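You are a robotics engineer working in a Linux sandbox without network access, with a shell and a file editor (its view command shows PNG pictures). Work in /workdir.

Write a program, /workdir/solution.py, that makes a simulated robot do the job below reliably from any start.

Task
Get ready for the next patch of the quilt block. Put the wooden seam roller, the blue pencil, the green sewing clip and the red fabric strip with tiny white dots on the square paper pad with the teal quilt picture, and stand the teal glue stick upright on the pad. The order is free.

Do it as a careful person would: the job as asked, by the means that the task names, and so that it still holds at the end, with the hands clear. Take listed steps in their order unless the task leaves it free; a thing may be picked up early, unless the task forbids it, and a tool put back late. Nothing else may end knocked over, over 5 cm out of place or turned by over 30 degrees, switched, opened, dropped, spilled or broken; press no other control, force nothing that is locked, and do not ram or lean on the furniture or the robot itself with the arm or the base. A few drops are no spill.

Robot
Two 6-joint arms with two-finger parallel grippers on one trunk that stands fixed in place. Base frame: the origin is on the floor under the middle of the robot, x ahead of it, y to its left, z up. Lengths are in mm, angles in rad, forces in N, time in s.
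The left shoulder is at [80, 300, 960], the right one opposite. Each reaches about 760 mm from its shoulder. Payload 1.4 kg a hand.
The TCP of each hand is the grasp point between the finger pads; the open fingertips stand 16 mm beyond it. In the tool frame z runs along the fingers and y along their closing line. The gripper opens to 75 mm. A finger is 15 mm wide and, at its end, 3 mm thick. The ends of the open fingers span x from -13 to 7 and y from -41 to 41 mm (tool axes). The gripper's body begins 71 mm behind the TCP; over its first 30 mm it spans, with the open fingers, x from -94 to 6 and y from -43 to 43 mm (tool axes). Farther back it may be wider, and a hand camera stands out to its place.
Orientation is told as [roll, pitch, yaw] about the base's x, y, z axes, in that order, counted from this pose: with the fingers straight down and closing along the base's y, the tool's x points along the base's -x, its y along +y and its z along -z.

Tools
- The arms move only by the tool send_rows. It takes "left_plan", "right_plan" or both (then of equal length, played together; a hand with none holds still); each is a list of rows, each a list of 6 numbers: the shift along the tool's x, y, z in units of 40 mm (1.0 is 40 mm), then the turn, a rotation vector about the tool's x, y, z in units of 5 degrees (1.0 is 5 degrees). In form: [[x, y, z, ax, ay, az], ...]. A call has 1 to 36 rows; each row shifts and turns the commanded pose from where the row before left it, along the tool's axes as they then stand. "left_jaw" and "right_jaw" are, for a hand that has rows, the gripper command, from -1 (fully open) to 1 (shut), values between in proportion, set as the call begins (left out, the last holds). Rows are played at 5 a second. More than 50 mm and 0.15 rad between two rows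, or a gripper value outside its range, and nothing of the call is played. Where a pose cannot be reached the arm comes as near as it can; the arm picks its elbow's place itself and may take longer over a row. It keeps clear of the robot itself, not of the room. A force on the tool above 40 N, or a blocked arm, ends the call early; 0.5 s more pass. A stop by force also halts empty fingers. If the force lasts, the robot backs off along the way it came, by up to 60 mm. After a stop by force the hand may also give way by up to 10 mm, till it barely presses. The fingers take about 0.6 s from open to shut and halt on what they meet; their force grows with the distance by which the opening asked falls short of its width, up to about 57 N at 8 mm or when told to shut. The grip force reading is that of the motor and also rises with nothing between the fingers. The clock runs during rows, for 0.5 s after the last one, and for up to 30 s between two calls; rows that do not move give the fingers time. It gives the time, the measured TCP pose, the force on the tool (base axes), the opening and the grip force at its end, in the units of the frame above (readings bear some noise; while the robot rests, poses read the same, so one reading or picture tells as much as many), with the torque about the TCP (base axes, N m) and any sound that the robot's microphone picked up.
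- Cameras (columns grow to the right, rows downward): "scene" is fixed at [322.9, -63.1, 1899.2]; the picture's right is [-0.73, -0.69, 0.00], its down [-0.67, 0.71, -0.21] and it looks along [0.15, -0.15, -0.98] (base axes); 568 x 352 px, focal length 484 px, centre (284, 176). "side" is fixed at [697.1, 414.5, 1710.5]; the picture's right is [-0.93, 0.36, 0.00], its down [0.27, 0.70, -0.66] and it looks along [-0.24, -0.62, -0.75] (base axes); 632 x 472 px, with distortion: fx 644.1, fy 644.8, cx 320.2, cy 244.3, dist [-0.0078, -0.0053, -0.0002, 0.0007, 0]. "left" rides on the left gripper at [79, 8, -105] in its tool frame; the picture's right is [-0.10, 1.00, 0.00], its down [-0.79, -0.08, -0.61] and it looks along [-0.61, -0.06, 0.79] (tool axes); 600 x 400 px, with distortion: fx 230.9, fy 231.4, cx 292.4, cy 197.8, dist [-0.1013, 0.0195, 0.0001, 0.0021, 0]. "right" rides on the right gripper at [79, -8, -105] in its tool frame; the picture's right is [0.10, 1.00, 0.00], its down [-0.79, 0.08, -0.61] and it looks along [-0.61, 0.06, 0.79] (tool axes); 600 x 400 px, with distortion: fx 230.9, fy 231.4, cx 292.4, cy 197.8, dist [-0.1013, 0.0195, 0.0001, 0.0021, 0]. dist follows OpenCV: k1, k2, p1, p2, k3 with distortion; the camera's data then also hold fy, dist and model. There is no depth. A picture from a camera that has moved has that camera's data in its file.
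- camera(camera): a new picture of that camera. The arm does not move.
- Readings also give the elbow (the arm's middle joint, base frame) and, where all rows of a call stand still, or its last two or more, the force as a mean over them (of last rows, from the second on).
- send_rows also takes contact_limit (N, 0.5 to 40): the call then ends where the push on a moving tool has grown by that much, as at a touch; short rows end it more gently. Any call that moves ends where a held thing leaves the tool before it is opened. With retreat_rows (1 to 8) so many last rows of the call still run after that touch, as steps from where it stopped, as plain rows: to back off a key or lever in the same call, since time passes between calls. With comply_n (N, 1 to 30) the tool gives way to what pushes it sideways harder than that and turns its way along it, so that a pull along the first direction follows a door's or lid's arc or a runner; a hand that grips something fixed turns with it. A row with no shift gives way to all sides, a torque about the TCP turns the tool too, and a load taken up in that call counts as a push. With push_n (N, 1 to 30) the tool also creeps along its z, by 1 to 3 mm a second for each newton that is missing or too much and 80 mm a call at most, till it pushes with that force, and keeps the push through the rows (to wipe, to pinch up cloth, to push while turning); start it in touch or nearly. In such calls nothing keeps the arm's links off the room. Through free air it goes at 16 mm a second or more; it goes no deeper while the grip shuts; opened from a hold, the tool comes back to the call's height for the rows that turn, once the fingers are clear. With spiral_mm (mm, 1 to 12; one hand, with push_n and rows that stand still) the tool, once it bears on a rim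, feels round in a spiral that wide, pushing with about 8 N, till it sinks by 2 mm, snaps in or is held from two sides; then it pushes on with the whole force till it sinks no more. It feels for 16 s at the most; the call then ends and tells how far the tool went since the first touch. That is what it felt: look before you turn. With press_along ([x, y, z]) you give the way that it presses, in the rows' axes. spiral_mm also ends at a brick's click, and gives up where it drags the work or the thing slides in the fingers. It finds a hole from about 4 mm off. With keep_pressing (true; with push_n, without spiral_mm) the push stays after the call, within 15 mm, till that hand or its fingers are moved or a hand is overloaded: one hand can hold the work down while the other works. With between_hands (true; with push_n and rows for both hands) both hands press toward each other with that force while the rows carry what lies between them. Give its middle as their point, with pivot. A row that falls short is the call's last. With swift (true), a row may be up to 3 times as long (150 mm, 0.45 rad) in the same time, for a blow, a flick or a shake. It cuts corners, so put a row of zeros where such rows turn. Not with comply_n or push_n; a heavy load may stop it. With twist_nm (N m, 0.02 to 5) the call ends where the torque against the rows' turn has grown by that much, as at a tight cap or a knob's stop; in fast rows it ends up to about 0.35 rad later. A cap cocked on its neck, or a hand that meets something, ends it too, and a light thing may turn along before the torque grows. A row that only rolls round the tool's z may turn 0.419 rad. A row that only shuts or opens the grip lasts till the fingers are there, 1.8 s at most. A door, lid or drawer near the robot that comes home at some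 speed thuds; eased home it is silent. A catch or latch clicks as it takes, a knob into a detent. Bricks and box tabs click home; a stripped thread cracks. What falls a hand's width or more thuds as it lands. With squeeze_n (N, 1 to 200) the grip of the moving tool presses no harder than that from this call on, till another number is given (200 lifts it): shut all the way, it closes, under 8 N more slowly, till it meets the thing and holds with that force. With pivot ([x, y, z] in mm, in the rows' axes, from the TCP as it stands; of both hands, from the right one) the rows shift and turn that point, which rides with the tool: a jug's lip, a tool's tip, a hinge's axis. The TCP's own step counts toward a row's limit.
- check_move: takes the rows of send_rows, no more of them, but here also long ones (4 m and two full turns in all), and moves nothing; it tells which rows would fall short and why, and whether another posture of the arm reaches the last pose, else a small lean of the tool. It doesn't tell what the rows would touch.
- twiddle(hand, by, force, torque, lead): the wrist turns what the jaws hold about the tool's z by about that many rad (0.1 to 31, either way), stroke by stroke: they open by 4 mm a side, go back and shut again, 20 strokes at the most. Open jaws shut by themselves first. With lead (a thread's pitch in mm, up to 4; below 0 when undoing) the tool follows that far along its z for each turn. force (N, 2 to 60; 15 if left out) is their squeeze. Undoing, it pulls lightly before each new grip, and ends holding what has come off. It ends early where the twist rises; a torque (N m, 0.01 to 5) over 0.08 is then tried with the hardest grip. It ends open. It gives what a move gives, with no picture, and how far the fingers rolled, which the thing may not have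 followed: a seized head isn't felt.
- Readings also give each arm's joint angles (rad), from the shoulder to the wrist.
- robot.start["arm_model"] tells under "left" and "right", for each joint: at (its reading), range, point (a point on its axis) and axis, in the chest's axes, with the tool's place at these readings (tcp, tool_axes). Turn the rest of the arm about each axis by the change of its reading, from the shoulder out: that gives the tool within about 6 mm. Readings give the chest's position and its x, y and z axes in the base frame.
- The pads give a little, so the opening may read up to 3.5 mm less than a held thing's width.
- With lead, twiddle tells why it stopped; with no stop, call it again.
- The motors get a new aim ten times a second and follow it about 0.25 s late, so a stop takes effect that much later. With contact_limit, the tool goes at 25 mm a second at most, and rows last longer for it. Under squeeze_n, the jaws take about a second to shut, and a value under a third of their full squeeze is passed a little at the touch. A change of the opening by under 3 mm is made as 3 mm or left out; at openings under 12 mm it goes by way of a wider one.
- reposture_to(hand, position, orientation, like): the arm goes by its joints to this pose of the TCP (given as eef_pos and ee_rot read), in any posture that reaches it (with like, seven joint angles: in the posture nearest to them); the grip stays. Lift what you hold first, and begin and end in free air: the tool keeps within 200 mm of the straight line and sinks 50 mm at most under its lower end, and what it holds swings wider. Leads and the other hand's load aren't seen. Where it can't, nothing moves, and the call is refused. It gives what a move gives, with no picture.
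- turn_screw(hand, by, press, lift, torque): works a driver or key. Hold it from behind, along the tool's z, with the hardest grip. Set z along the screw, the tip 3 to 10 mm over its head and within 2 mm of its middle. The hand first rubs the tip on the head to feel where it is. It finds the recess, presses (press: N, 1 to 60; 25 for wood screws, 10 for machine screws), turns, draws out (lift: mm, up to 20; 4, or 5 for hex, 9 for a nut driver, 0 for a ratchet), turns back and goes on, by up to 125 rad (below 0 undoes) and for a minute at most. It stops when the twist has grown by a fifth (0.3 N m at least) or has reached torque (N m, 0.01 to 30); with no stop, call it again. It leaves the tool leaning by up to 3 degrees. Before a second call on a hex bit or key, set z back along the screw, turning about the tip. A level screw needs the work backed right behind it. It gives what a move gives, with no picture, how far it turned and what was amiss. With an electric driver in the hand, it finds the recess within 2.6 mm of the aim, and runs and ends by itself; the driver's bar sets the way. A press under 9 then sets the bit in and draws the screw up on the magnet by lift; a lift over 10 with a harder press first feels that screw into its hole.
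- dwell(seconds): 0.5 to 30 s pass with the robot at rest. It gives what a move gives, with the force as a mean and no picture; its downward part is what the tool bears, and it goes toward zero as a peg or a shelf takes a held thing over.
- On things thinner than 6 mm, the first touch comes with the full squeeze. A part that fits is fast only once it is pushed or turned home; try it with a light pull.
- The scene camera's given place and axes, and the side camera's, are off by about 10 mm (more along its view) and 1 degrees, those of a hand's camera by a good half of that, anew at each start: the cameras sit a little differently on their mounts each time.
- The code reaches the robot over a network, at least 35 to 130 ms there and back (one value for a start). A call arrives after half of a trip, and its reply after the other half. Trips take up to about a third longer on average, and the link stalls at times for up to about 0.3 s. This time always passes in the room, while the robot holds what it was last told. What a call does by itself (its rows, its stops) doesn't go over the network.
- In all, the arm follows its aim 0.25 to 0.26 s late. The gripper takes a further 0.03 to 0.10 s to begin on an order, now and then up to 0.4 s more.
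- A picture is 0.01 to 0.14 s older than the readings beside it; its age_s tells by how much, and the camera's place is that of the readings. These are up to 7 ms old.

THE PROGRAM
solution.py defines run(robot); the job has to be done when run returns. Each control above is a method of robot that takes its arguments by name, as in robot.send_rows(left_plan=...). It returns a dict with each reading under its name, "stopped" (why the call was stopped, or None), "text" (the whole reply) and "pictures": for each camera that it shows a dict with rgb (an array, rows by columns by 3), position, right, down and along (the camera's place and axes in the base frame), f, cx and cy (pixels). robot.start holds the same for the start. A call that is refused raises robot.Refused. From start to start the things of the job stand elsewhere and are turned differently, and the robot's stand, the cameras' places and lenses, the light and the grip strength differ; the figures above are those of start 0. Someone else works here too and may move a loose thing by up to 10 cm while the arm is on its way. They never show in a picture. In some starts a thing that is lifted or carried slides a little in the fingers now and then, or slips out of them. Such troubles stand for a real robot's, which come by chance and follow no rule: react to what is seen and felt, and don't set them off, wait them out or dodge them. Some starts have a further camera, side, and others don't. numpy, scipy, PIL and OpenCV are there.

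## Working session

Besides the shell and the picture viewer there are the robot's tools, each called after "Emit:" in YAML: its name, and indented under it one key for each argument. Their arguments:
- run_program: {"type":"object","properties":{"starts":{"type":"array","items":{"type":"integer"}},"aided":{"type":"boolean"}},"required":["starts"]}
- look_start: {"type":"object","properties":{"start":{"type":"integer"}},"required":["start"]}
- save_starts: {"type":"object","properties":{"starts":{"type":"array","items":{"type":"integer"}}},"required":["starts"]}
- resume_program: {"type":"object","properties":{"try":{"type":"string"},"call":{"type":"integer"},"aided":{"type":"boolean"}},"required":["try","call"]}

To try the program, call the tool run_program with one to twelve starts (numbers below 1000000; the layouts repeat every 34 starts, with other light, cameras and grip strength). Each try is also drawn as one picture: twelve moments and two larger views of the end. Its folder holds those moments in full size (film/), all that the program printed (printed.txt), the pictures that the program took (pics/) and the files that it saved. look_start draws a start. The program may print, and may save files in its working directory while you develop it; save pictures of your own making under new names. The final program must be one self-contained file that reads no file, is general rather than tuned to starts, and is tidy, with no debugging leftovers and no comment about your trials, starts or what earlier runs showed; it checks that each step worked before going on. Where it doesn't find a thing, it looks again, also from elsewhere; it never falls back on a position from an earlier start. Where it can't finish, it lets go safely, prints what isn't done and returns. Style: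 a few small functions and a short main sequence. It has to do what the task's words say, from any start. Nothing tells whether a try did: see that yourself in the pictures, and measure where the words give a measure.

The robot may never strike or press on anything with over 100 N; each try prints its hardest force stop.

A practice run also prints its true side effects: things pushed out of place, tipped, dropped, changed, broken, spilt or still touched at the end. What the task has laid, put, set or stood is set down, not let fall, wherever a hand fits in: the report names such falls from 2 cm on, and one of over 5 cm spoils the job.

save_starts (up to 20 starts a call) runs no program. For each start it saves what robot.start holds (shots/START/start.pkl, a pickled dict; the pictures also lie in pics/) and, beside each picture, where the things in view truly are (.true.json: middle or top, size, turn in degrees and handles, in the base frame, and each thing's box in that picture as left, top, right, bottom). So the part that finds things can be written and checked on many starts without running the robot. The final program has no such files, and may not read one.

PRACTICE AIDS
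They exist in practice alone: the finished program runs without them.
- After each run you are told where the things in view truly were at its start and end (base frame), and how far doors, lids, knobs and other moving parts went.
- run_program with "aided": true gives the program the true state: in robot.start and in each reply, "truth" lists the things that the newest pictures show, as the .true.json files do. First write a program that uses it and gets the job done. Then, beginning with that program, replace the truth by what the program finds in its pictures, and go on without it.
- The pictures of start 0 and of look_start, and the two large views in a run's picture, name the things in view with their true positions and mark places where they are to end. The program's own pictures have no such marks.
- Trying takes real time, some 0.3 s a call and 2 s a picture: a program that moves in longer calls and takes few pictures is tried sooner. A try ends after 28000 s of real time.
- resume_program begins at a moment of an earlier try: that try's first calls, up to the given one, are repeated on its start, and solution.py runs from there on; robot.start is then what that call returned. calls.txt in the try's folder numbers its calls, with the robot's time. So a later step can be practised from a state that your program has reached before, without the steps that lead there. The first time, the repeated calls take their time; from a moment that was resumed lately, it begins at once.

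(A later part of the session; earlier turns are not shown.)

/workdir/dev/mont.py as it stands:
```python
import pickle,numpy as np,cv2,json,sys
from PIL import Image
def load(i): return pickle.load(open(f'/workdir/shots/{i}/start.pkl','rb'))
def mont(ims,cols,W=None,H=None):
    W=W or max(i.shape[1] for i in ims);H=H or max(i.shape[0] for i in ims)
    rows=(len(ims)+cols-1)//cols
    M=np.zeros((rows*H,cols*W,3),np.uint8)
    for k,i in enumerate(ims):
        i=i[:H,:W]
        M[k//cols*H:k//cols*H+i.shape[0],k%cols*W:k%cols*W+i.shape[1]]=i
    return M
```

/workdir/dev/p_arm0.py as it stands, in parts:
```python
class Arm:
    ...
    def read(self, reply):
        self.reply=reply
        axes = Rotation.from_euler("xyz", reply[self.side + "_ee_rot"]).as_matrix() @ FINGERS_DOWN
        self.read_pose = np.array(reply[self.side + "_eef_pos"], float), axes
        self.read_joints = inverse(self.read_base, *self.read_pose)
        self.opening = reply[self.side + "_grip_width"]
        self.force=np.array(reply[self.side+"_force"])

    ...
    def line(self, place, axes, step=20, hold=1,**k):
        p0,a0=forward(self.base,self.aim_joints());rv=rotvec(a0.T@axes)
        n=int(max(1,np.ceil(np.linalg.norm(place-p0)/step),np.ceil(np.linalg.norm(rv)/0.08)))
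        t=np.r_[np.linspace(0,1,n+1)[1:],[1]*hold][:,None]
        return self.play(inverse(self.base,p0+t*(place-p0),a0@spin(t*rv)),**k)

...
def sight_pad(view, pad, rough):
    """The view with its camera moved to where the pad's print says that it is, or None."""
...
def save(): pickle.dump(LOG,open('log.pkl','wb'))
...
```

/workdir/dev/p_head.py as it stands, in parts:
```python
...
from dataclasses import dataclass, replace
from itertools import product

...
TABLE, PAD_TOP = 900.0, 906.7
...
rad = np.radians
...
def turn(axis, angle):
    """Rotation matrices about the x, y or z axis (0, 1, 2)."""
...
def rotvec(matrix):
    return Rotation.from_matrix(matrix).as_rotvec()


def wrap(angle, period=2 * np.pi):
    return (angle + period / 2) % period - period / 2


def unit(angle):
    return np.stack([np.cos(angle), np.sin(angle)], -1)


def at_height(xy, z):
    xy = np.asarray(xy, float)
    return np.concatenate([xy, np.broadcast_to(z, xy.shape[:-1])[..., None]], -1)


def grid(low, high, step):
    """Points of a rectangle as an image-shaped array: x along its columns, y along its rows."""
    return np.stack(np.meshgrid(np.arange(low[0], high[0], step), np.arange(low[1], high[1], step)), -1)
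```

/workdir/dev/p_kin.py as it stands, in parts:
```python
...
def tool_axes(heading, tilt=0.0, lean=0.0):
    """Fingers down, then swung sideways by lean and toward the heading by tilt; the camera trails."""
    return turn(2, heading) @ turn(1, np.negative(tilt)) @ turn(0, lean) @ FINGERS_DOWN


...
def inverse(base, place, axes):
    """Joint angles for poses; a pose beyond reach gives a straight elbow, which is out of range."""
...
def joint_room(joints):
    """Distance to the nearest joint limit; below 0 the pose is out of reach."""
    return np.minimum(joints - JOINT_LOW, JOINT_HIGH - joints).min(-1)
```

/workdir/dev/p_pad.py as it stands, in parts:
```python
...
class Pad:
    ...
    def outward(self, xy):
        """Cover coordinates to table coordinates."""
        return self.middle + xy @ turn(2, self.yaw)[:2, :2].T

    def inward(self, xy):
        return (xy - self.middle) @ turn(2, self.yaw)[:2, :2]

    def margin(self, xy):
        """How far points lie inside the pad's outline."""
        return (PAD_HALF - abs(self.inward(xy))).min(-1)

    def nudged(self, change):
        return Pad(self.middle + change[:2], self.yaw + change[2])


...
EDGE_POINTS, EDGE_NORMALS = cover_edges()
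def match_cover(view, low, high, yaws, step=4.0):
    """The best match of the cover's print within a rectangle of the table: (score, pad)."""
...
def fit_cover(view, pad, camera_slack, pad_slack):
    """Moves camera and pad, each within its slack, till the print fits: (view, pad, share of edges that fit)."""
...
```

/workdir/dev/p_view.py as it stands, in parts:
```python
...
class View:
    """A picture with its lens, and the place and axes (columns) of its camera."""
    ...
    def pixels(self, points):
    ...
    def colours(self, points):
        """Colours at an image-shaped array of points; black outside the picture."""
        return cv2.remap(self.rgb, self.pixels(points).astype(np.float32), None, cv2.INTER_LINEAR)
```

View /workdir/dev/z.png

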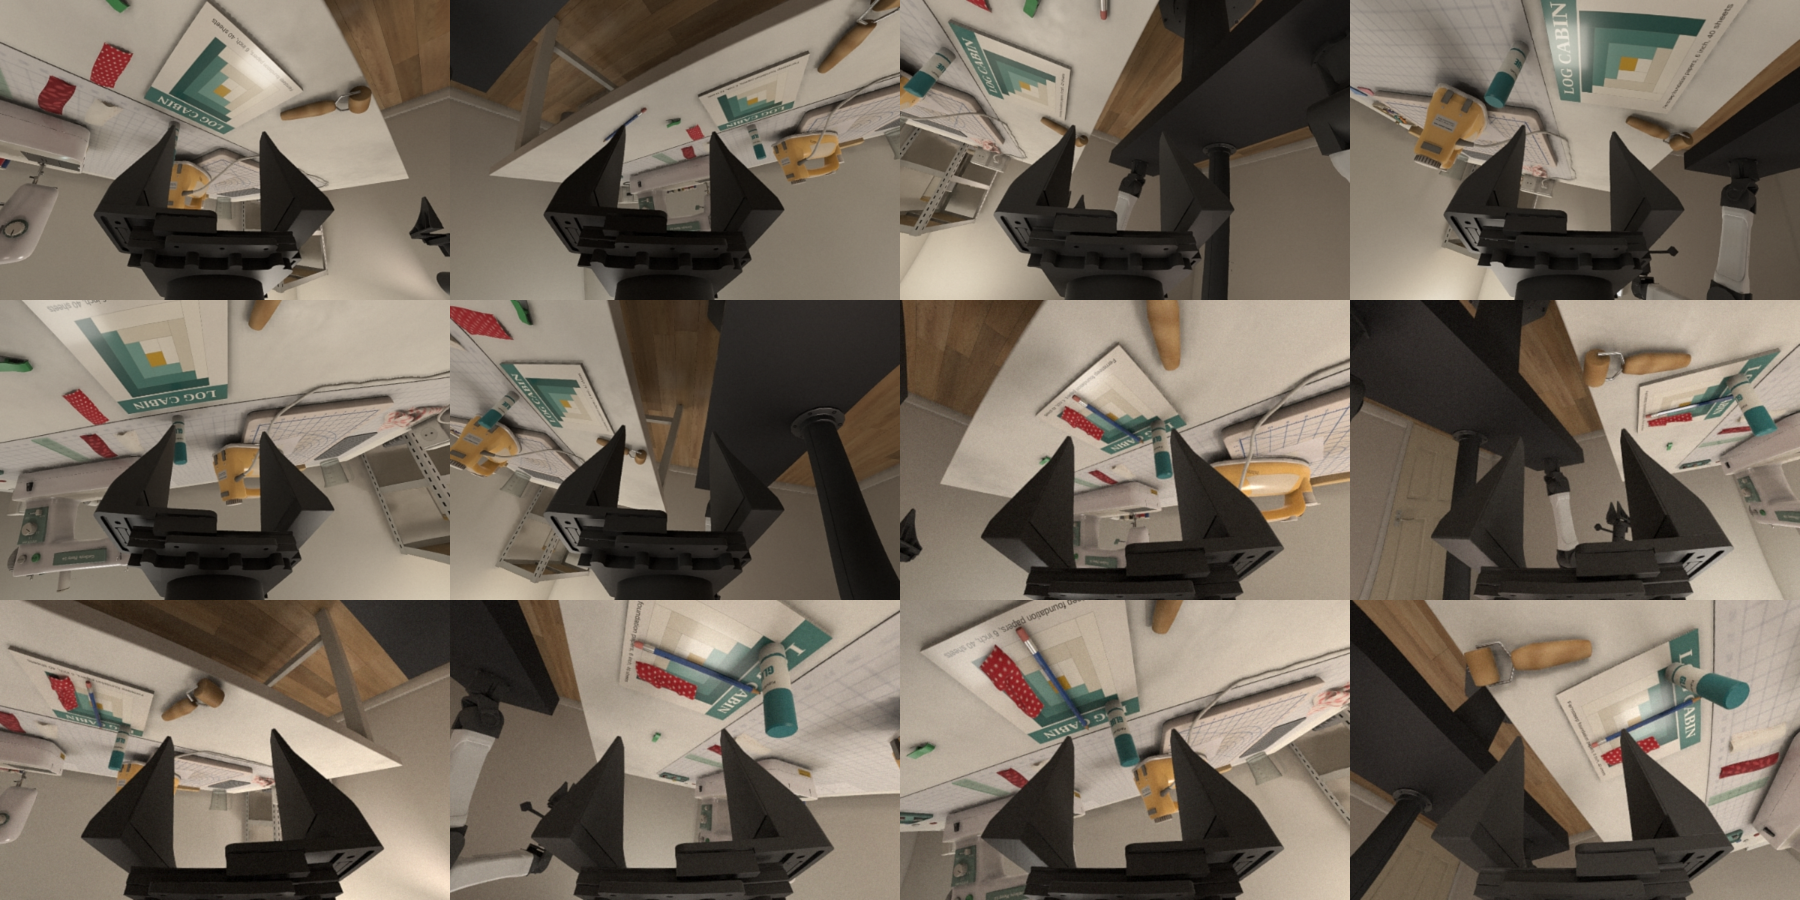

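```bash
cd /workdir/dev; cat > v.py <<'E'
from mont import *
L=pickle.load(open('/workdir/runs/005_start16/log.pkl','rb'))
for i,l in enumerate(L[:22]):
    t=[t['centre'] for t in (l.get('truth') or []) if t['name']=='sewing clip']
    print(i,l['tag'],l.get('side'),t)
idx=[7,8,10,12,15,17,27,28,30,32,35,37,38,40,42,45,53,56,58,61]
ims=[np.asarray(L[i]['view']['rgb']).astype(np.uint8) for i in idx]
Image.fromarray(mont([cv2.resize(i,None,fx=.75,fy=.75) for i in ims],4)).save('z.png')
for t in L[0]['truth']:
    if 'glue' in t['name'] or 'roller' in t['name'] or 'cap' in t['name'] or 'iron' in t['name'] or 'pencil' in t['name']: print(t)
E
python3 v.py
```

```text
0 scene None [[430.0, -190.0, 904.0]]
1 cal right [[430.0, -190.0, 904.0]]
2 cal right [[430.0, -190.0, 904.0]]
3 cal right [[430.0, -190.0, 904.0]]
4 cal right [[430.0, -190.0, 904.0]]
5 cal right [[430.0, -190.0, 904.0]]
6 cal right [[430.0, -190.0, 904.0]]
7 dotted fabric strip hover right [[430.0, -190.0, 904.0]]
8 dotted fabric strip down right [[430.0, -190.0, 904.0]]
9 dotted fabric strip closed right [[430.0, -190.0, 904.0]]
10 dotted fabric strip lifted right [[430.0, -190.0, 904.0]]
11 dotted fabric strip lifted side [[430.0, -190.0, 904.0]]
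12 dotted fabric strip over right [[430.0, -190.0, 904.0]]
13 dotted fabric strip over side [[430.0, -190.0, 904.0]]
14 dotted fabric strip open right [[430.0, -190.0, 904.0]]
15 dotted fabric strip left right [[430.0, -190.0, 904.0]]
16 dotted fabric strip left side [[430.0, -190.0, 904.0]]
17 sewing clip hover right [[478.0, -264.0, 904.0]]
18 sewing clip down right [[478.0, -264.0, 904.0]]
19 sewing clip closed right [[478.0, -264.0, 904.0]]
20 sewing clip lifted right [[478.0, -264.0, 904.0]]
21 sewing clip lifted side [[478.0, -264.0, 904.0]]
{'name': 'seam roller', 'centre': [377.0, 123.0, 911.0], 'size': [124.0, 48.0, 23.0], 'yaw': 162.0, 'tilt': 3, 'foot_top_z': [896.0, 926.0]}
{'name': 'pencil', 'centre': [371.0, -292.0, 904.0], 'size': [172.0, 8.0, 8.0], 'yaw': -74.0, 'tilt': 0, 'foot_top_z': [900.0, 908.0]}
{'name': 'glue stick', 'centre': [610.0, -30.0, 942.0], 'size': [25.0, 25.0, 80.0], 'yaw': -90.0, 'tilt': 0, 'foot_top_z': [902.0, 982.0]}
{'name': 'seam roller wheel', 'centre': [319.0, 143.0, 915.0], 'moves': 'turns', 'axis': [-0.32, -0.95, 0.0], 'pivot': [319.0, 143.0, 915.0], 'now': 9.5, 'shut_open': [0.0, 360.0]}
{'name': 'iron cord', 'centre': [619.0, 465.0, 921.0], 'corners': [[750.0, 778.0, 955.0], [599.0, 729.0, 906.0], [623.0, 166.0, 932.0], [715.0, 96.0, 1016.0]], 'top_z': 1016.0}
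{'name': 'glue stick cap', 'centre': [610.0, -30.0, 982.0], 'size': [25.0, 24.0, 35.0], 'yaw': -90.0, 'tilt': 0, 'foot_top_z': [965.0, 999.0]}
```

View /workdir/dev/z.png

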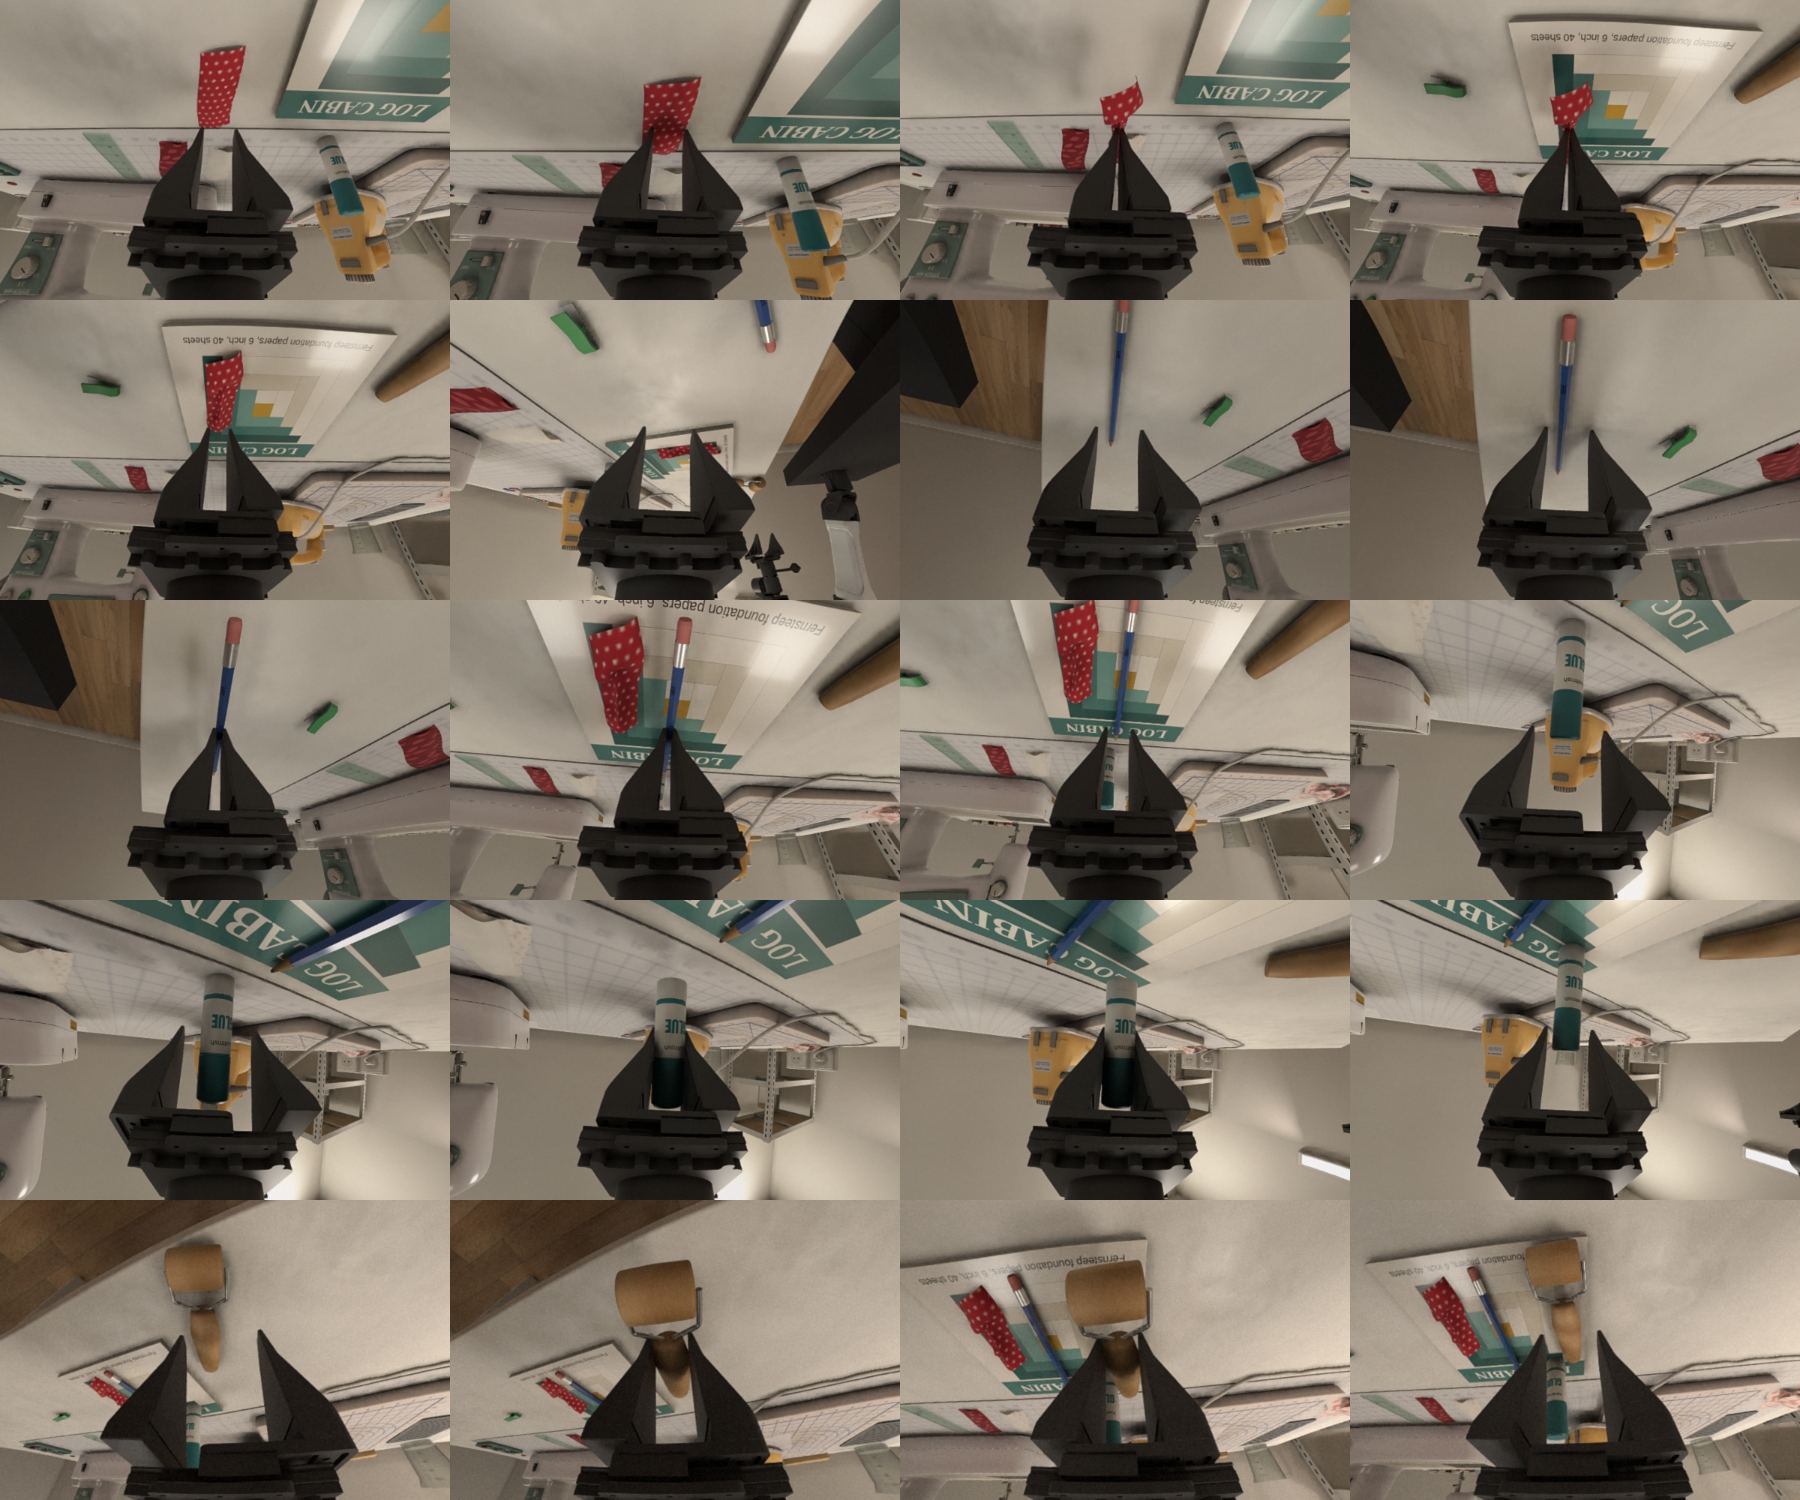

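```bash
cd /workdir/dev; cat > lib.py <<'E'
from mont import *
import time
for f in ('p_head','p_view','p_pad','p_kin'): exec(open(f'/workdir/dev/{f}.py').read())
np.set_printoptions(precision=2,suppress=True,linewidth=200)
def V(d): 
    d=dict(d);d['rgb']=np.asarray(d['rgb'],np.float32);return View(**d)
E
cat > v.py <<'E'
from lib import *
L=pickle.load(open('/workdir/runs/005_start16/log.pkl','rb'))
pad=Pad(**L[0]['pad']);ims=[]
for i in range(47,53):
    view=V(L[i]['view'])
    leans = rad([-6, -3, 0, 3, 6])
    tries = [view.nudged(np.array([0, 0, 0, a, b, 0])) for a in leans for b in leans]
    reach = 90
    matches = [match_cover(v, pad.middle - reach, pad.middle + reach, pad.yaw + rad([-4, 0, 4]), 3.0) for v in tries]
    out=[]
    for k in np.argsort([-score for score, _ in matches])[:3]:
        seen = matches[k][1]
        back = turn(2, pad.yaw - seen.yaw)
        guess = replace(view, place=back @ (view.place - [*seen.middle, 0]) + [*pad.middle, 0], axes=back @ tries[k].axes)
        fitted, _, share = fit_cover(guess, pad, (30, rad(5)), (0, 0))
        out.append((share,fitted))
        print(i,k,'%.2f %.2f'%(matches[k][0],share),fitted.place-view.place,np.degrees(rotvec(fitted.axes@view.axes.T)))
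    f=max(out,key=lambda o:o[0])[1]
    im=view.rgb.astype(np.uint8).copy()
    for u in f.pixels(at_height(pad.outward(EDGE_POINTS),PAD_TOP)):cv2.circle(im,tuple(np.round(u).astype(int)),0,(255,0,255),-1)
    ims.append(im)
Image.fromarray(mont(ims,3)).save('z.png')
E
python3 v.py
```

```text
47 4 0.55 0.23 [-19.98  72.34  -8.48] [-7.87  6.32 -0.14]
47 9 0.54 0.25 [-15.27  36.27 -14.92] [-5.29  4.89  1.67]
47 3 0.53 0.16 [-66.59  63.34  10.22] [-5.32  3.91  4.52]
48 14 0.47 0.26 [-97.76  12.66  11.52] [1.57 5.44 9.99]
48 19 0.47 0.23 [-84.9  -19.9    2.15] [3.82 3.75 6.57]
48 13 0.46 0.18 [-83.1   51.53 -17.89] [-1.    1.89  4.54]
49 7 0.55 0.23 [-64.55  97.72   1.68] [-4.27  0.82 -2.28]
49 2 0.55 0.16 [-60.8  135.14  -4.97] [-7.02  0.67 -5.81]
49 12 0.53 0.27 [-50.84 -17.41  -1.07] [2.05 0.63 7.8 ]
50 4 0.49 0.18 [-20.49  56.99 -23.42] [-10.01   6.14   2.56]
50 9 0.49 0.21 [-12.39  35.69 -22.14] [-6.99  5.78  0.56]
50 3 0.47 0.19 [-45.24  55.31 -10.44] [-7.52  2.49  4.83]
51 0 0.51 0.19 [-88.95  35.44  21.94] [-3.51 -3.73  5.53]
51 1 0.51 0.19 [-58.57  55.25  19.56] [-7.12  0.09  2.93]
51 2 0.51 0.20 [-21.77  70.36  -4.18] [-10.21   1.49  -2.5 ]
52 4 0.46 0.18 [ -6.4   98.99 -61.95] [-14.9    2.07  -2.04]
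52 9 0.45 0.21 [  2.63  82.6  -51.65] [-12.06   4.04  -2.1 ]
52 8 0.45 0.17 [-30.11  70.72 -48.75] [-9.79 -1.28  1.51]
```

View /workdir/dev/z.png

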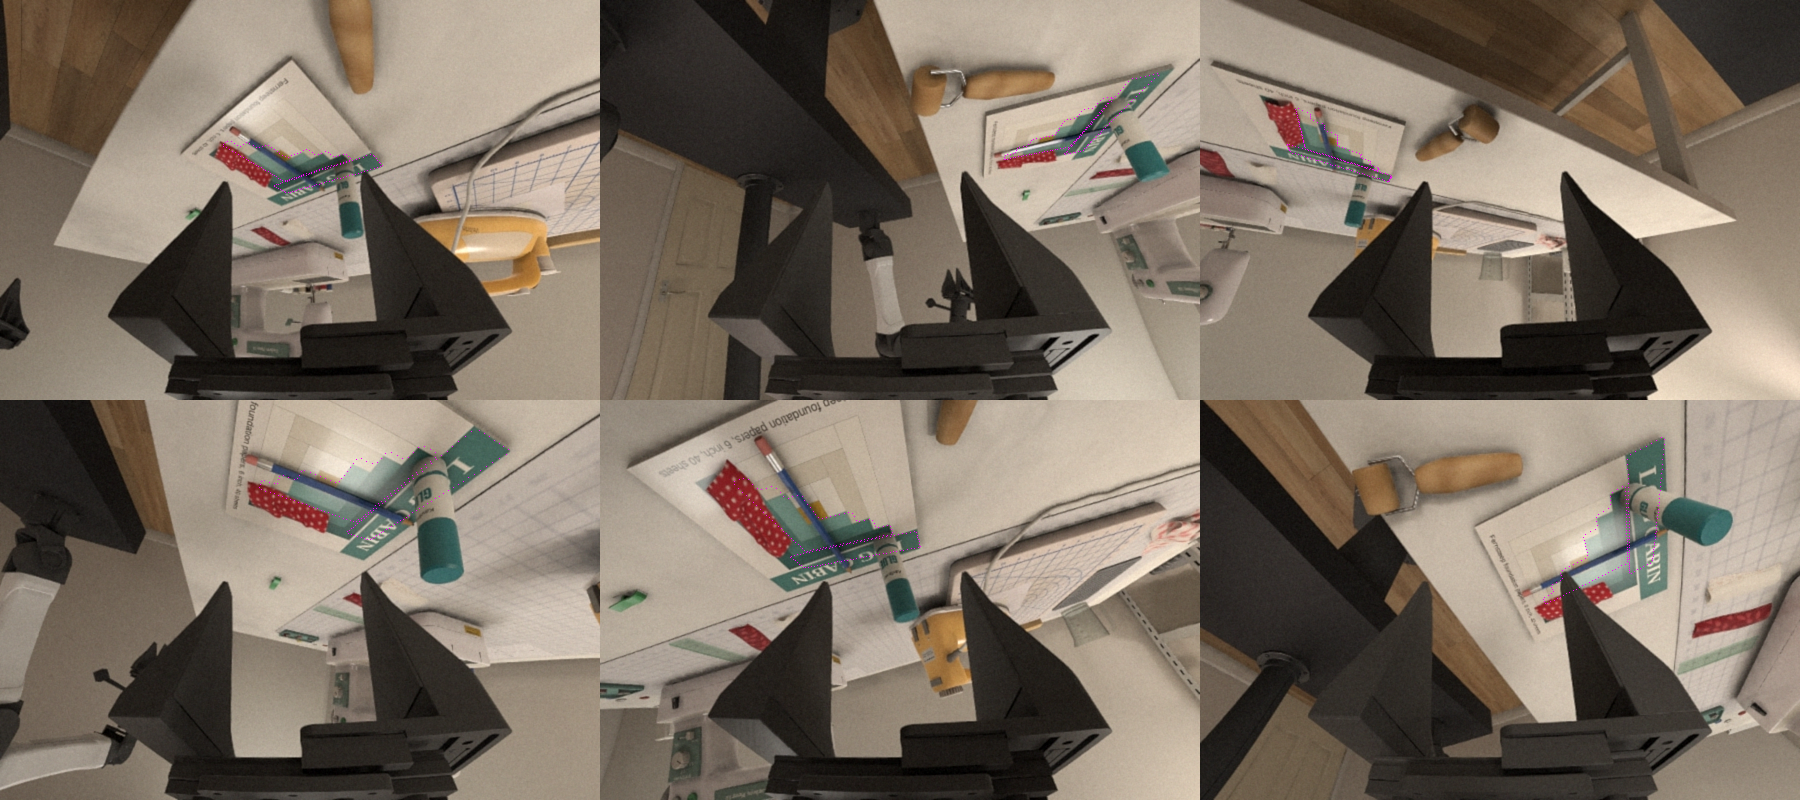

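```bash
cd /workdir/dev; cat > v.py <<'E'
from lib import *
S=pickle.load(open('scene.pkl','rb'))
B={'L':np.array([60,300,960.]),'R':np.array([60,-300,960.])}
import json
a=load(0);print(a['arm_model']['left']['point'][:2],a['chest position'])
B={h:np.array(a['chest position'])+[*a['arm_model'][s]['point'][0][:2],a['arm_model'][s]['point'][1][2]] for h,s in(('L','left'),('R','right'))};print(B)
def feas(b,xy,z,hd,tilt,lean,tip):
    R=tool_axes(hd,tilt,lean);P=at_height(np.broadcast_to(xy,R.shape[:-2]+(2,)),z)-R@tip
    return np.minimum(joint_room(inverse(b,P,R)),joint_room(inverse(b,P+[0,0,55],R)))>0.02
for i in range(20):
    T=S[i]['truth'] if isinstance(S[i],dict) else S[i][2]
    p=T['foundation paper pad'];pc=np.array(p['centre'][:2]);s='%2d pad %4d %4d %4d |'%(i,*pc,p['yaw']%90)
    for n in('seam roller','pencil','sewing clip','dotted fabric strip'):
        if n not in T:s+=' ?';continue
        t=T[n];xy=np.array(t['centre'][:2]);y=rad(t.get('yaw',-6));s+=' %4d %4d %4d '%(*xy,np.degrees(y))
        side,tilt,lean,fy=np.meshgrid([0,np.pi],rad(np.arange(0,46,5)),rad([-8,0,8]),rad(np.arange(-180,180,15)),indexing='ij')
        tip=np.array([7,0,16.])
        for h,b in B.items():
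            f1=feas(b,xy,900,y+side,tilt,lean,tip);f2=feas(b,pc,907,fy,tilt,lean,tip)
            ok=(f1&f2).any((0,1,2));ang=np.arange(-180,180,15)[ok]
            s+=(h+'[%4d,%4d]'%(ang.min(),ang.max()) if ok.any() else h+('pick only  ' if f1.any() else '-          '))
        s+='|'
    print(s)
E
python3 v.py
```

```text
[[60.0, 300.0, -40.9], [80.0, 299.9, 0.0]] [-0.2, 0.1, 960.0]
{'L': array([ 59.8, 300.1, 960. ]), 'R': array([  59.8, -299.9,  960. ])}
 0 pad  520 -120    0 |  481   56 -124 Lpick only  R[ -60, 105]|  487 -352 -109 L-          R[ -90, 135]|  382 -239  166 L-          R[ -90, 135]|  589 -276   -6 L-          R[ -60, 105]|
 1 pad  434  230   17 |  483  490  -71 L[-120, 105]R-          |  406  -46 -107 L[-120,  75]Rpick only  |  519    3  -75 L[-105,  75]R-          |  539   74   -6 L[-105,  90]Rpick only  |
 2 pad  503  273   10 |  477  435  169 L[-105, 105]R-          |  488   59 -159 L[ -90, 105]Rpick only  |  499  135   84 L[-105, 105]R-          |  589  124   -6 L[ -90,  90]R-          |
 3 pad  404  202   44 |  458  429 -178 L[-120,  90]R-          |  416 -177  158 L[ -90,  75]R[  15,  90]|  374  -86  -48 L[-120,  90]R[  15,  75]|  539  -26   -6 L[-105,  75]R[  15,  90]|
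 4 pad  385  128   16 |  431  380 -147 L[-135,  75]R-          |  371 -188 -180 L[ -90,  60]R[ -15, 120]|  360  -61   18 L[-135,  75]R[ -15, 120]|  539  -26   -6 L[-120,  60]R[ -15, 120]|
 5 pad  485 -123   79 |  530  149   24 L[ -90,   0]R-          |  586 -359   41 L-          R[ -60, 105]|  429 -362  138 L-          R[ -90, 120]|  589 -276   -6 L-          R[ -60, 105]|
 6 pad  404  190   49 |  491  430  175 L[-120,  90]R-          |  371 -118   28 L-          R[  15,  90]|  421  -38   67 L[-120,  90]R[  15,  90]|  539  -26   -6 L[-105,  75]R[  15,  90]|
 7 pad  460  117   77 |  476  324 -130 L[-120,  90]R-          |  509 -227 -144 L-          R[   0, 105]|  340  -87  159 L[-120,  75]R[   0, 105]|  539  -26   -6 L[-105,  60]R[   0, 105]|
 8 pad  452  -59   89 |  440  122  -54 L[-105,  30]R-          |  517 -388 -126 L-          R[ -75, 135]|  330 -242  175 L-          R[ -75, 135]|  539 -226   -6 L-          R[ -60, 120]|
 9 pad  430  134    3 |  448  350  -99 L[-135,  90]R-          |  381  -56  169 L[-120,  75]R[   0, 105]|  413 -151 -168 L-          R[   0, 105]|  539  -26   -6 L[-105,  60]R[   0, 105]|
10 pad  455  188   81 |  543  427   25 L[-120,  90]R-          |  427  -14  -33 L[-120,  90]R[  30,  45]|  477 -106  -96 L[-105,  45]R[  30,  75]|  589   24   -6 L[-105,  75]R-          |
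11 pad  465   -7   86 |  454  197  116 L[-105,  30]R-          |  488 -328  -94 L-          R[ -45, 105]|  381 -289  172 L-          R[ -45, 105]|  539 -176   -6 L-          R[ -45, 105]|
12 pad  424  -67    6 |  368  108 -140 L[-120,  30]R[ -60, 120]|  456 -347   24 L-          R[ -75, 135]|  323 -235   48 L-          R[ -75, 135]|  539 -226   -6 L-          R[ -75, 135]|
13 pad  403  135   85 |  488  381  -59 L[-135,  90]R-          |  363 -149 -111 L[-120,  45]R[ -15, 120]|  386  -36  149 L[-120,  75]R[ -15, 105]|  539  -26   -6 L[-105,  60]R[ -15, 120]|
14 pad  515  265    7 |  540  399  179 L[ -90,  90]R-          |  570    1   -4 L[ -90,  75]Rpick only  |  410   23  -77 L[-105,  90]Rpick only  |  589  124   -6 L[ -90,  75]R-          |
15 pad  450  -69   13 |  506  122   55 L[ -90,  30]R[ -45, 105]|  469 -433  -82 L-          R[ -75, 120]|  344 -230  -94 L[-105,  15]R[ -75, 135]|  539 -226   -6 L-          R[ -60, 120]|
16 pad  470  -20    0 |  377  123  162 L[-105,  30]R[ -45,  90]|  371 -292  -74 L-          R[ -45, 105]|  430 -190   67 L-          R[ -45, 105]|  539 -176   -6 L-          R[ -45, 105]|
17 pad  453 -125    8 |  445   42  151 L[-105,   0]R[ -75,  90]|  480 -380 -177 L-          R[ -75, 135]|  535 -332  177 L-          R[ -75, 120]|  589 -276   -6 L-          R[ -75, 120]|
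18 pad  446  -84   42 |  509  138  -22 L[-105,  15]R-          |  576 -408  -78 L-          R[ -60,  90]|  501 -292  119 L-          R[ -75, 120]|  589 -276   -6 L-          R[ -60, 120]|
19 pad  422  229   10 |  400  474 -140 L[-120, 105]R-          |  356  -95   38 L-          Rpick only  |  440   33   67 L[-120, 105]Rpick only  |  539   74   -6 L[-105,  90]Rpick only  |
```

```bash
cd /workdir/dev; cat > v2.py <<'E'
from lib import *
exec(open('p_arm0.py').read())
L=pickle.load(open('/workdir/runs/005_start16/log.pkl','rb'))
pad=Pad(**L[0]['pad']);T={t['name']:t for t in L[0]['truth']}
tp=T['foundation paper pad'];tp=Pad(np.array(tp['centre'][:2]),rad(tp['yaw']))
W=lambda xy:pad.outward(tp.inward(np.array(xy[:2])))
ims=[]
def crop(v,n,z,c=None,y=None):
    t=T[n];c=W(t['centre']) if c is None else c;y=rad(t.get('yaw',-6))+pad.yaw-tp.yaw
    g=grid((-100,-35),(100,35),.25);im=v.colours(at_height(Pad(c,y).outward(g),z)).astype(np.uint8).copy()
    for x in range(0,800,40):cv2.line(im,(x,0),(x,12 if x%200 else 280),(0,0,255),1)
    for x in range(20,280,40):cv2.line(im,(0,x),(12,x),(0,0,255),1)
    ims.append(im)
v=sight_pad(V(L[1]['view']),pad,True);crop(v,'seam roller',913);crop(v,'dotted fabric strip',901)
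v=sight_pad(V(L[4]['view']),pad,True);crop(v,'seam roller',913)
crop(V(L[7]['view']),'dotted fabric strip',901);crop(V(L[27]['view']),'pencil',904);crop(V(L[12]['view']),'sewing clip',904)
Image.fromarray(mont(ims,2)).save('z.png')
E
python3 v2.py
```

```text
(no output)
```

View /workdir/dev/z.png

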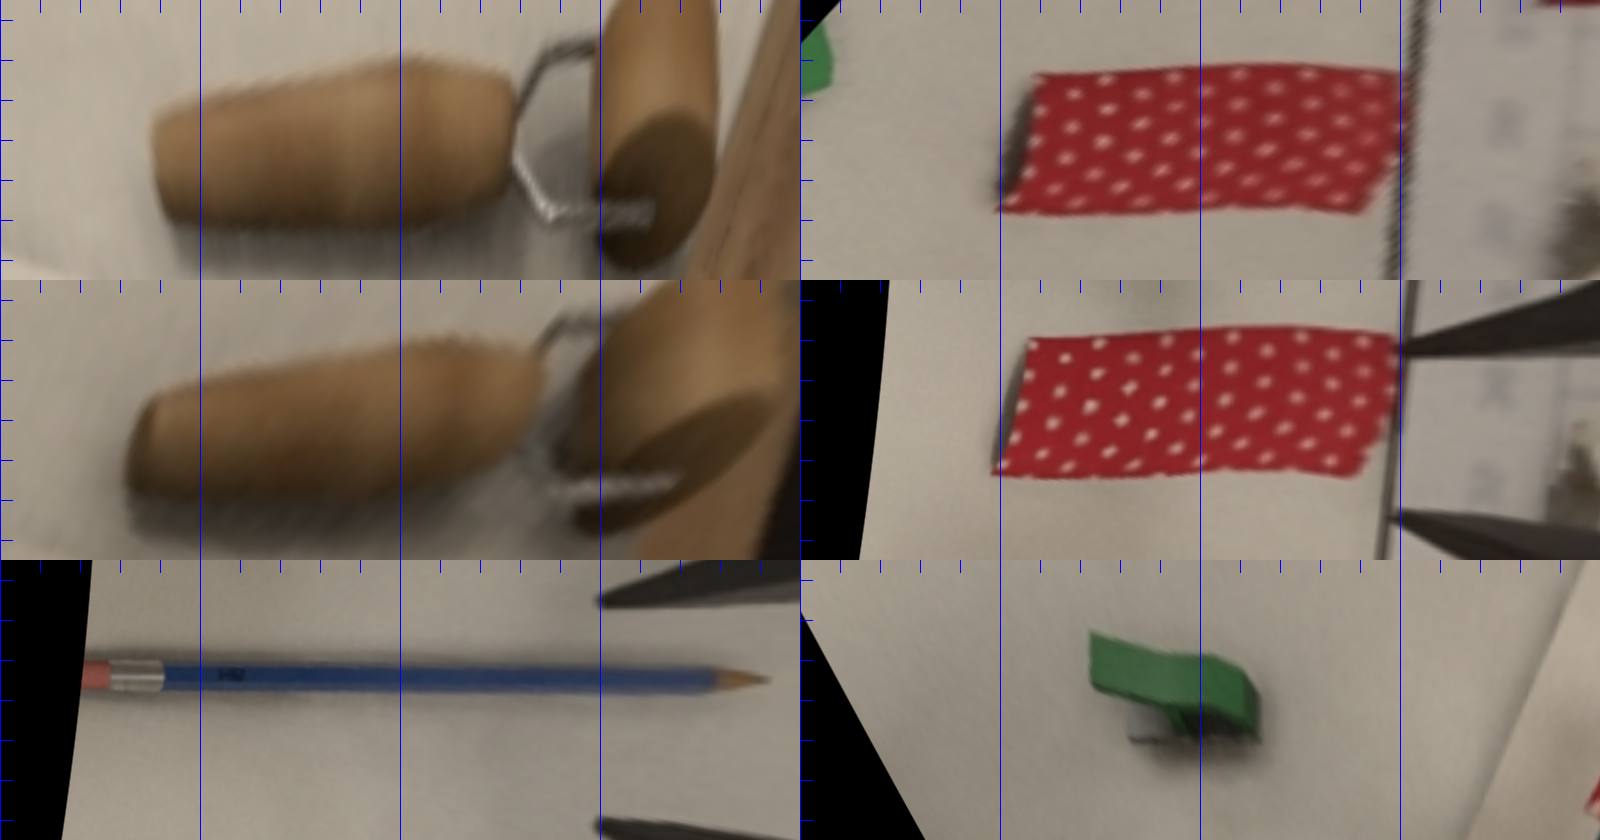

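```bash
cd /workdir/dev; cat > p_things.py <<'E'
# ---------------------------------------------------------------- the things

def rod(*stations):
    """Corner points of a round body along x, from (x, radius) pairs."""
    ring = unit(np.arange(12) * np.pi / 6)
    return np.array([[x, *(radius * spoke)] for x, radius in stations for spoke in ring])


def box(*spans):
    return np.array(list(product(*spans)), float)


def beads(start, end, radius):
    """Overlapping balls (x, y, z, radius) along a line."""
    count = int(np.ceil(np.linalg.norm(np.subtract(end, start)) / max(radius, 12))) + 1
    return np.c_[np.linspace(start, end, count), np.full(count, radius)]


@dataclass
class Kind:
    """A thing's looks and build. Its x runs along it, and its origin is where it is gripped."""
    name: str
    hue: float          # degrees, of its coloured parts
    hue_span: float
    saturation: float   # the least that counts in full
    parts: list         # corner points of its coloured parts
    balls: np.ndarray   # fill its whole body
    rest: float         # height of its origin when it lies
    width: tuple        # least and greatest reading of the opening when it is held
    opening: float      # of the fingers as they come down on it


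STRIP = Kind("fabric strip", -3, 16, 0.30, [box((-46, 46), (-17, 17), (0, 1))],
             np.r_[beads((-40, -10, 0), (40, -10, 0), 9), beads((-40, 10, 0), (40, 10, 0), 9)], 0.5, (0.5, 9), 26)
CLIP = Kind("sewing clip", 135, 24, 0.16, [box((-17, 17), (-5, 5), (-1, 6))],
            beads((-11, 0, 0), (11, 0, 0), 7), 4, (5, 20), 36)
PENCIL = Kind("pencil", -137, 24, 0.14, [rod((-69, 3.8), (69, 3.8))],
              beads((-82, 0, 0), (82, 0, 0), 4), 4, (3, 11), 30)
ROLLER = Kind("seam roller", 32, 11, 0.22,
              [rod((-72, 8), (-5, 13), (18, 9)), rod((-19, 15), (19, 15))[:, [1, 0, 2]] + [53, 0, 2]],
              np.r_[beads((-61, 0, 0), (25, 0, 0), 13), beads((53, -11, 2), (53, 11, 2), 15)], 12.5, (17, 31), 50)
GLUE = Kind("glue stick", 186, 22, 0.26, [rod((13, 12.5), (47, 12.5))],
            beads((-38, 0, 0), (36, 0, 0), 13), 12.5, (18, 29), 65)
KINDS = STRIP, CLIP, PENCIL, ROLLER, GLUE       # flat things first, so that little is carried over a high one
GLUE_FOOT = 50.0                                # from the glue stick's origin to its foot


@dataclass
class Thing:
    """A thing at rest; with arrays for xy, yaw and ground it stands for many poses."""
    kind: Kind
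    xy: np.ndarray
    yaw: float
    upright: bool = False
    ground: float = TABLE

    @property
    def place(self):
        return at_height(self.xy, self.ground + (GLUE_FOOT if self.upright else self.kind.rest))

    @property
    def axes(self):
        return turn(2, self.yaw) @ turn(1, -np.pi / 2 * self.upright)

    def points(self, own):
        return self.place[..., None, :] + own @ np.swapaxes(self.axes, -1, -2)

    def on(self, pad):
        return replace(self, ground=np.where(pad.margin(self.xy) > 0, PAD_TOP, TABLE))


# ---------------------------------------------------------------- finding things

WORK_LOW, WORK_HIGH = np.array([230.0, -650.0]), np.array([780.0, 680.0])
SEEN, CLEARLY_SEEN = 0.45, 0.65     # contrasts between a thing's outline and its surroundings


def ramp(value, low, high):
    return np.clip((value - low) / (high - low), 0, 1)


def evidence(view, kind):
    """The view in grey: 1 in the thing's colour, 0 in another, and a half where the hand is in the way."""
    rgb = view.rgb.reshape(-1, 3)[::7]
    plain = rgb[rgb.min(1) > 0.65 * rgb.max(1)]
    white = np.median(plain[plain.sum(1) >= np.percentile(plain.sum(1), 60)], 0)
    r, g, b = cv2.split(cv2.GaussianBlur(view.rgb, (0, 0), 0.6) / white)
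    value, chroma = np.maximum(np.maximum(r, g), b), (r - (g + b) / 2) + 0.866j * (g - b)
    saturation = abs(chroma) / (value + 0.1)
    off_hue = abs(wrap(np.degrees(np.angle(chroma)) - kind.hue, 360)) / kind.hue_span
    grey = ramp(off_hue, 1.2, 0.7) * ramp(saturation / kind.saturation, 0.4, 1)
    return replace(view, rgb=np.where((value < 0.33) & (saturation < 0.12), 0.5, grey).astype(np.float32))


def stencil(outlines, shape, rim):
    """Weights that take the mean inside some outlines, less the mean in a rim around them."""
    inner = np.zeros(shape, np.uint8)
    for outline in outlines:
        cv2.fillConvexPoly(inner, cv2.convexHull(np.round(outline * 16).astype(np.int32)), 1, cv2.LINE_8, 4)
    outer = cv2.dilate(inner, np.ones((2 * rim + 1,) * 2, np.uint8)) - inner
    return (inner / max(inner.sum(), 1) - outer / max(outer.sum(), 1)).astype(np.float32)


def contrast(seen, thing):
    """How well a thing's outline in this pose matches the evidence, up to 1."""
    depth = (thing.place - seen.place) @ seen.axes[:, 2]
    outlines = [seen.pixels(thing.points(part)) for part in thing.kind.parts]
    low, high = np.vstack(outlines).min(0), np.vstack(outlines).max(0)
    if depth < 50 or (high - low).max() > 500:
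        return 0.0
    pixel = max(depth / seen.lens[0, 0], 0.5)
    zoom = pixel / 0.7                          # the window has about 0.7 mm to a pixel
    low, size = low - 12 / zoom, ((high - low) * zoom + 24).astype(int)
    window = cv2.warpAffine(seen.rgb, np.c_[np.eye(2), -low] * zoom, tuple(size), borderValue=0.5)
    return float((window * stencil([(outline - low) * zoom for outline in outlines], window.shape, 10)).sum())


def refine(seen, thing, pad):
    """Shifts and turns a thing till its outline matches best: (contrast, thing)."""
    best = contrast(seen, thing), thing
    reach = max(abs(thing.kind.parts[0][:, 0]))
    for step in (8, 4, 2, 1):
        for _ in range(8):
            start = best[1]
            for angle in rad([0, 180, 90, 270]):
                tried = replace(best[1], xy=best[1].xy + step * unit(best[1].yaw + angle)).on(pad)
                best = max(best, (contrast(seen, tried), tried), key=itemgetter(0))
            for angle in () if thing.upright else (step / reach, -step / reach):
                tried = replace(best[1], yaw=best[1].yaw + angle)
                best = max(best, (contrast(seen, tried), tried), key=itemgetter(0))
            if best[1] is start:
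                break
    return best


def guesses(seen, kind, upright, pad, step=3.0):
    """The likeliest few poses of a thing anywhere on the table, from the evidence seen from above."""
    spots, yaws = grid(WORK_LOW, WORK_HIGH, step), [0.0] if upright else rad(np.arange(0, 360, 10))
    model = Thing(kind, np.zeros(2), 0.0, upright)
    top = seen.colours(at_height(spots, model.points(kind.parts[0])[:, 2].mean()))
    scores = np.array([cv2.filter2D(top, -1, stencil(
        [replace(model, yaw=yaw).points(part)[:, :2] / step + 30 for part in kind.parts], (61, 61), 3)) for yaw in yaws])
    best = scores.max(0)
    for _ in range(4):
        peak = np.unravel_index(best.argmax(), best.shape)
        if best[peak] > 0.15:
            yield Thing(kind, spots[peak], yaws[scores[:, peak[0], peak[1]].argmax()], upright).on(pad)
        best[np.linalg.norm(spots - spots[peak], axis=-1) < 40] = 0
E
sed -i 's/^from itertools import product/from itertools import product\nfrom operator import itemgetter/' p_head.py
sed -i "s/for f in ('p_head','p_view','p_pad','p_kin')/for f in ('p_head','p_view','p_pad','p_kin','p_things')/" lib.py
cat > v.py <<'E'
from lib import *
S=pickle.load(open('scene.pkl','rb'))
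NAMES={'fabric strip':'dotted fabric strip'}
for i in range(20):
    v,pad,T=S[i];v=V(v);pad=Pad(**pad)
    tp=T['foundation paper pad'];tp=Pad(np.array(tp['centre'][:2]),rad(tp['yaw']))
    W=lambda xy:pad.outward(tp.inward(np.array(xy[:2])))
    s='%2d'%i;t0=time.time()
    for k in KINDS:
        seen=evidence(v,k)
        c=sorted([refine(seen,g,pad) for g in guesses(seen,k,k is GLUE,pad)],key=lambda a:-a[0])
        t=T.get(NAMES.get(k.name,k.name));xy=W(t['centre']);y=rad(t.get('yaw',-6))+pad.yaw-tp.yaw
        if k is ROLLER:xy=xy+10*unit(y)
        good=[a for a in c if np.linalg.norm(a[1].xy-xy)<25];bad=[a for a in c if np.linalg.norm(a[1].xy-xy)>=25]
        if good:s+=' | %.2f %3.0f %3.0f %4.0f'%(good[0][0],*(good[0][1].xy-xy),np.degrees(wrap(good[0][1].yaw-y,2*np.pi if k is ROLLER else np.pi))*(k is not GLUE))
        else:s+=' |  ---             '
        s+=' (%.2f)'%(bad[0][0] if bad else 0)
    print(s,'%.1fs'%(time.time()-t0))
E
python3 v.py
```

```text
 0 | 0.87   1  -1   -1 (0.67) | 0.51   1  -1   -4 (0.38) | 0.83  -1  -5   -0 (0.23) | 0.87   1   1   -0 (0.49) | 0.83   2  -0    0 (0.58) 0.8s
 1 | 0.86   2  -0   -1 (0.66) | 0.81   2   1   -1 (0.25) | 0.84   1  -3   -0 (0.35) | 0.80  -3  -2    0 (0.42) | 0.82   2   1   -0 (0.63) 0.8s
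 2 | 0.86   0  -1   -3 (0.66) | 0.73  -1  -1    2 (0.30) | 0.83  -5  -3   -0 (0.27) | 0.82   2   0   -2 (0.48) | 0.79   2  -0    0 (0.59) 0.8s
 3 | 0.86   2   1   -1 (0.65) | 0.81   1   1   -2 (0.29) | 0.79  -1   2    0 (0.26) | 0.45   0  -2   -1 (0.43) | 0.73  -0   3   -0 (0.44) 0.7s
 4 | 0.85   3  -1   -2 (0.64) | 0.80  -1  -2   -2 (0.30) | 0.81  -4  -3    0 (0.28) | 0.43   5   2    1 (0.42) | 0.73   3   3    0 (0.50) 0.8s
 5 | 0.87   1  -2   -2 (0.68) | 0.80  -2  -1    2 (0.36) | 0.74   6   3   -1 (0.19) | 0.81   1  -0    2 (0.46) | 0.71   3  -1    0 (0.46) 0.7s
 6 | 0.82   1  -2   -1 (0.60) | 0.67  -0  -1   -4 (0.30) | 0.85   2  -0    0 (0.00) | 0.76   1   0   -2 (0.47) | 0.78   2   2   -0 (0.51) 0.7s
 7 | 0.85   3  -0   -1 (0.65) | 0.74   3  -1    5 (0.34) | 0.75   1  -1   -0 (0.00) | 0.80   0   2   -1 (0.43) | 0.69   1   1   -0 (0.47) 0.8s
 8 | 0.84   1  -1   -1 (0.64) | 0.82  -0  -2   -5 (0.25) | 0.81  -3  -8    0 (0.00) | 0.86  -0   0    0 (0.50) | 0.76   3   1   -0 (0.50) 0.8s
 9 | 0.86   1   0   -2 (0.64) | 0.88   2   2    1 (0.31) | 0.84  -4   2   -0 (0.00) | 0.83   0   1   -1 (0.43) | 0.83   0  -0    0 (0.51) 0.7s
10 | 0.84  -1   1   -3 (0.64) | 0.59  -4   2   -1 (0.37) | 0.76   1  -1   -0 (0.00) | 0.83   4   1   -1 (0.49) | 0.74   0  -2   -0 (0.54) 0.8s
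11 | 0.85   1  -0   -2 (0.65) | 0.83   2  -3   -5 (0.29) | 0.74   1  -5   -1 (0.33) | 0.77   1  -0   -1 (0.47) | 0.81   3  -1   -0 (0.54) 0.7s
12 | 0.85   2   1   -2 (0.67) | 0.80   1  -0    3 (0.37) |  ---              (0.23) | 0.82   1   1   -0 (0.50) | 0.70   3   2   -0 (0.47) 0.7s
13 | 0.84  -1  -0   -2 (0.66) | 0.79  -1  -1   -3 (0.35) | 0.78  -4  -4   -1 (0.00) | 0.83   1   0   -0 (0.47) | 0.79   2  -0    0 (0.59) 0.7s
14 | 0.87  -1  -0   -2 (0.67) | 0.87  -2   3    0 (0.31) | 0.84   1   1   -0 (0.00) | 0.81   2  -1   -2 (0.47) | 0.79  -2  -2    0 (0.40) 0.7s
15 | 0.85   2  -1   -1 (0.65) | 0.78  -0   0   -3 (0.32) | 0.75   1  -6    0 (0.25) | 0.85  -1  -1   -0 (0.49) | 0.71   1  -0   -0 (0.47) 0.7s
16 | 0.86   1  -1   -1 (0.66) | 0.83  -0  -2    3 (0.34) | 0.79   1  -6    0 (0.00) | 0.80   1   1   -2 (0.49) | 0.80   3  -1   -0 (0.58) 0.8s
17 | 0.87   1  -2   -1 (0.68) | 0.83   1  -2   -1 (0.37) | 0.81  -5  -2    0 (0.23) | 0.81   2   0   -3 (0.48) | 0.72   2  -1    0 (0.57) 0.8s
18 | 0.87  -0   1   -2 (0.68) | 0.85  -2  -0   -0 (0.33) | 0.75  -1  -7   -1 (0.25) | 0.81   2   0    1 (0.46) | 0.77   1  -3    0 (0.53) 0.7s
19 | 0.86   2  -1   -2 (0.67) | 0.82   0  -1    2 (0.30) |  ---              (0.26) | 0.84  -0  -0   -0 (0.47) | 0.72   2   0    0 (0.46) 0.7s
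```

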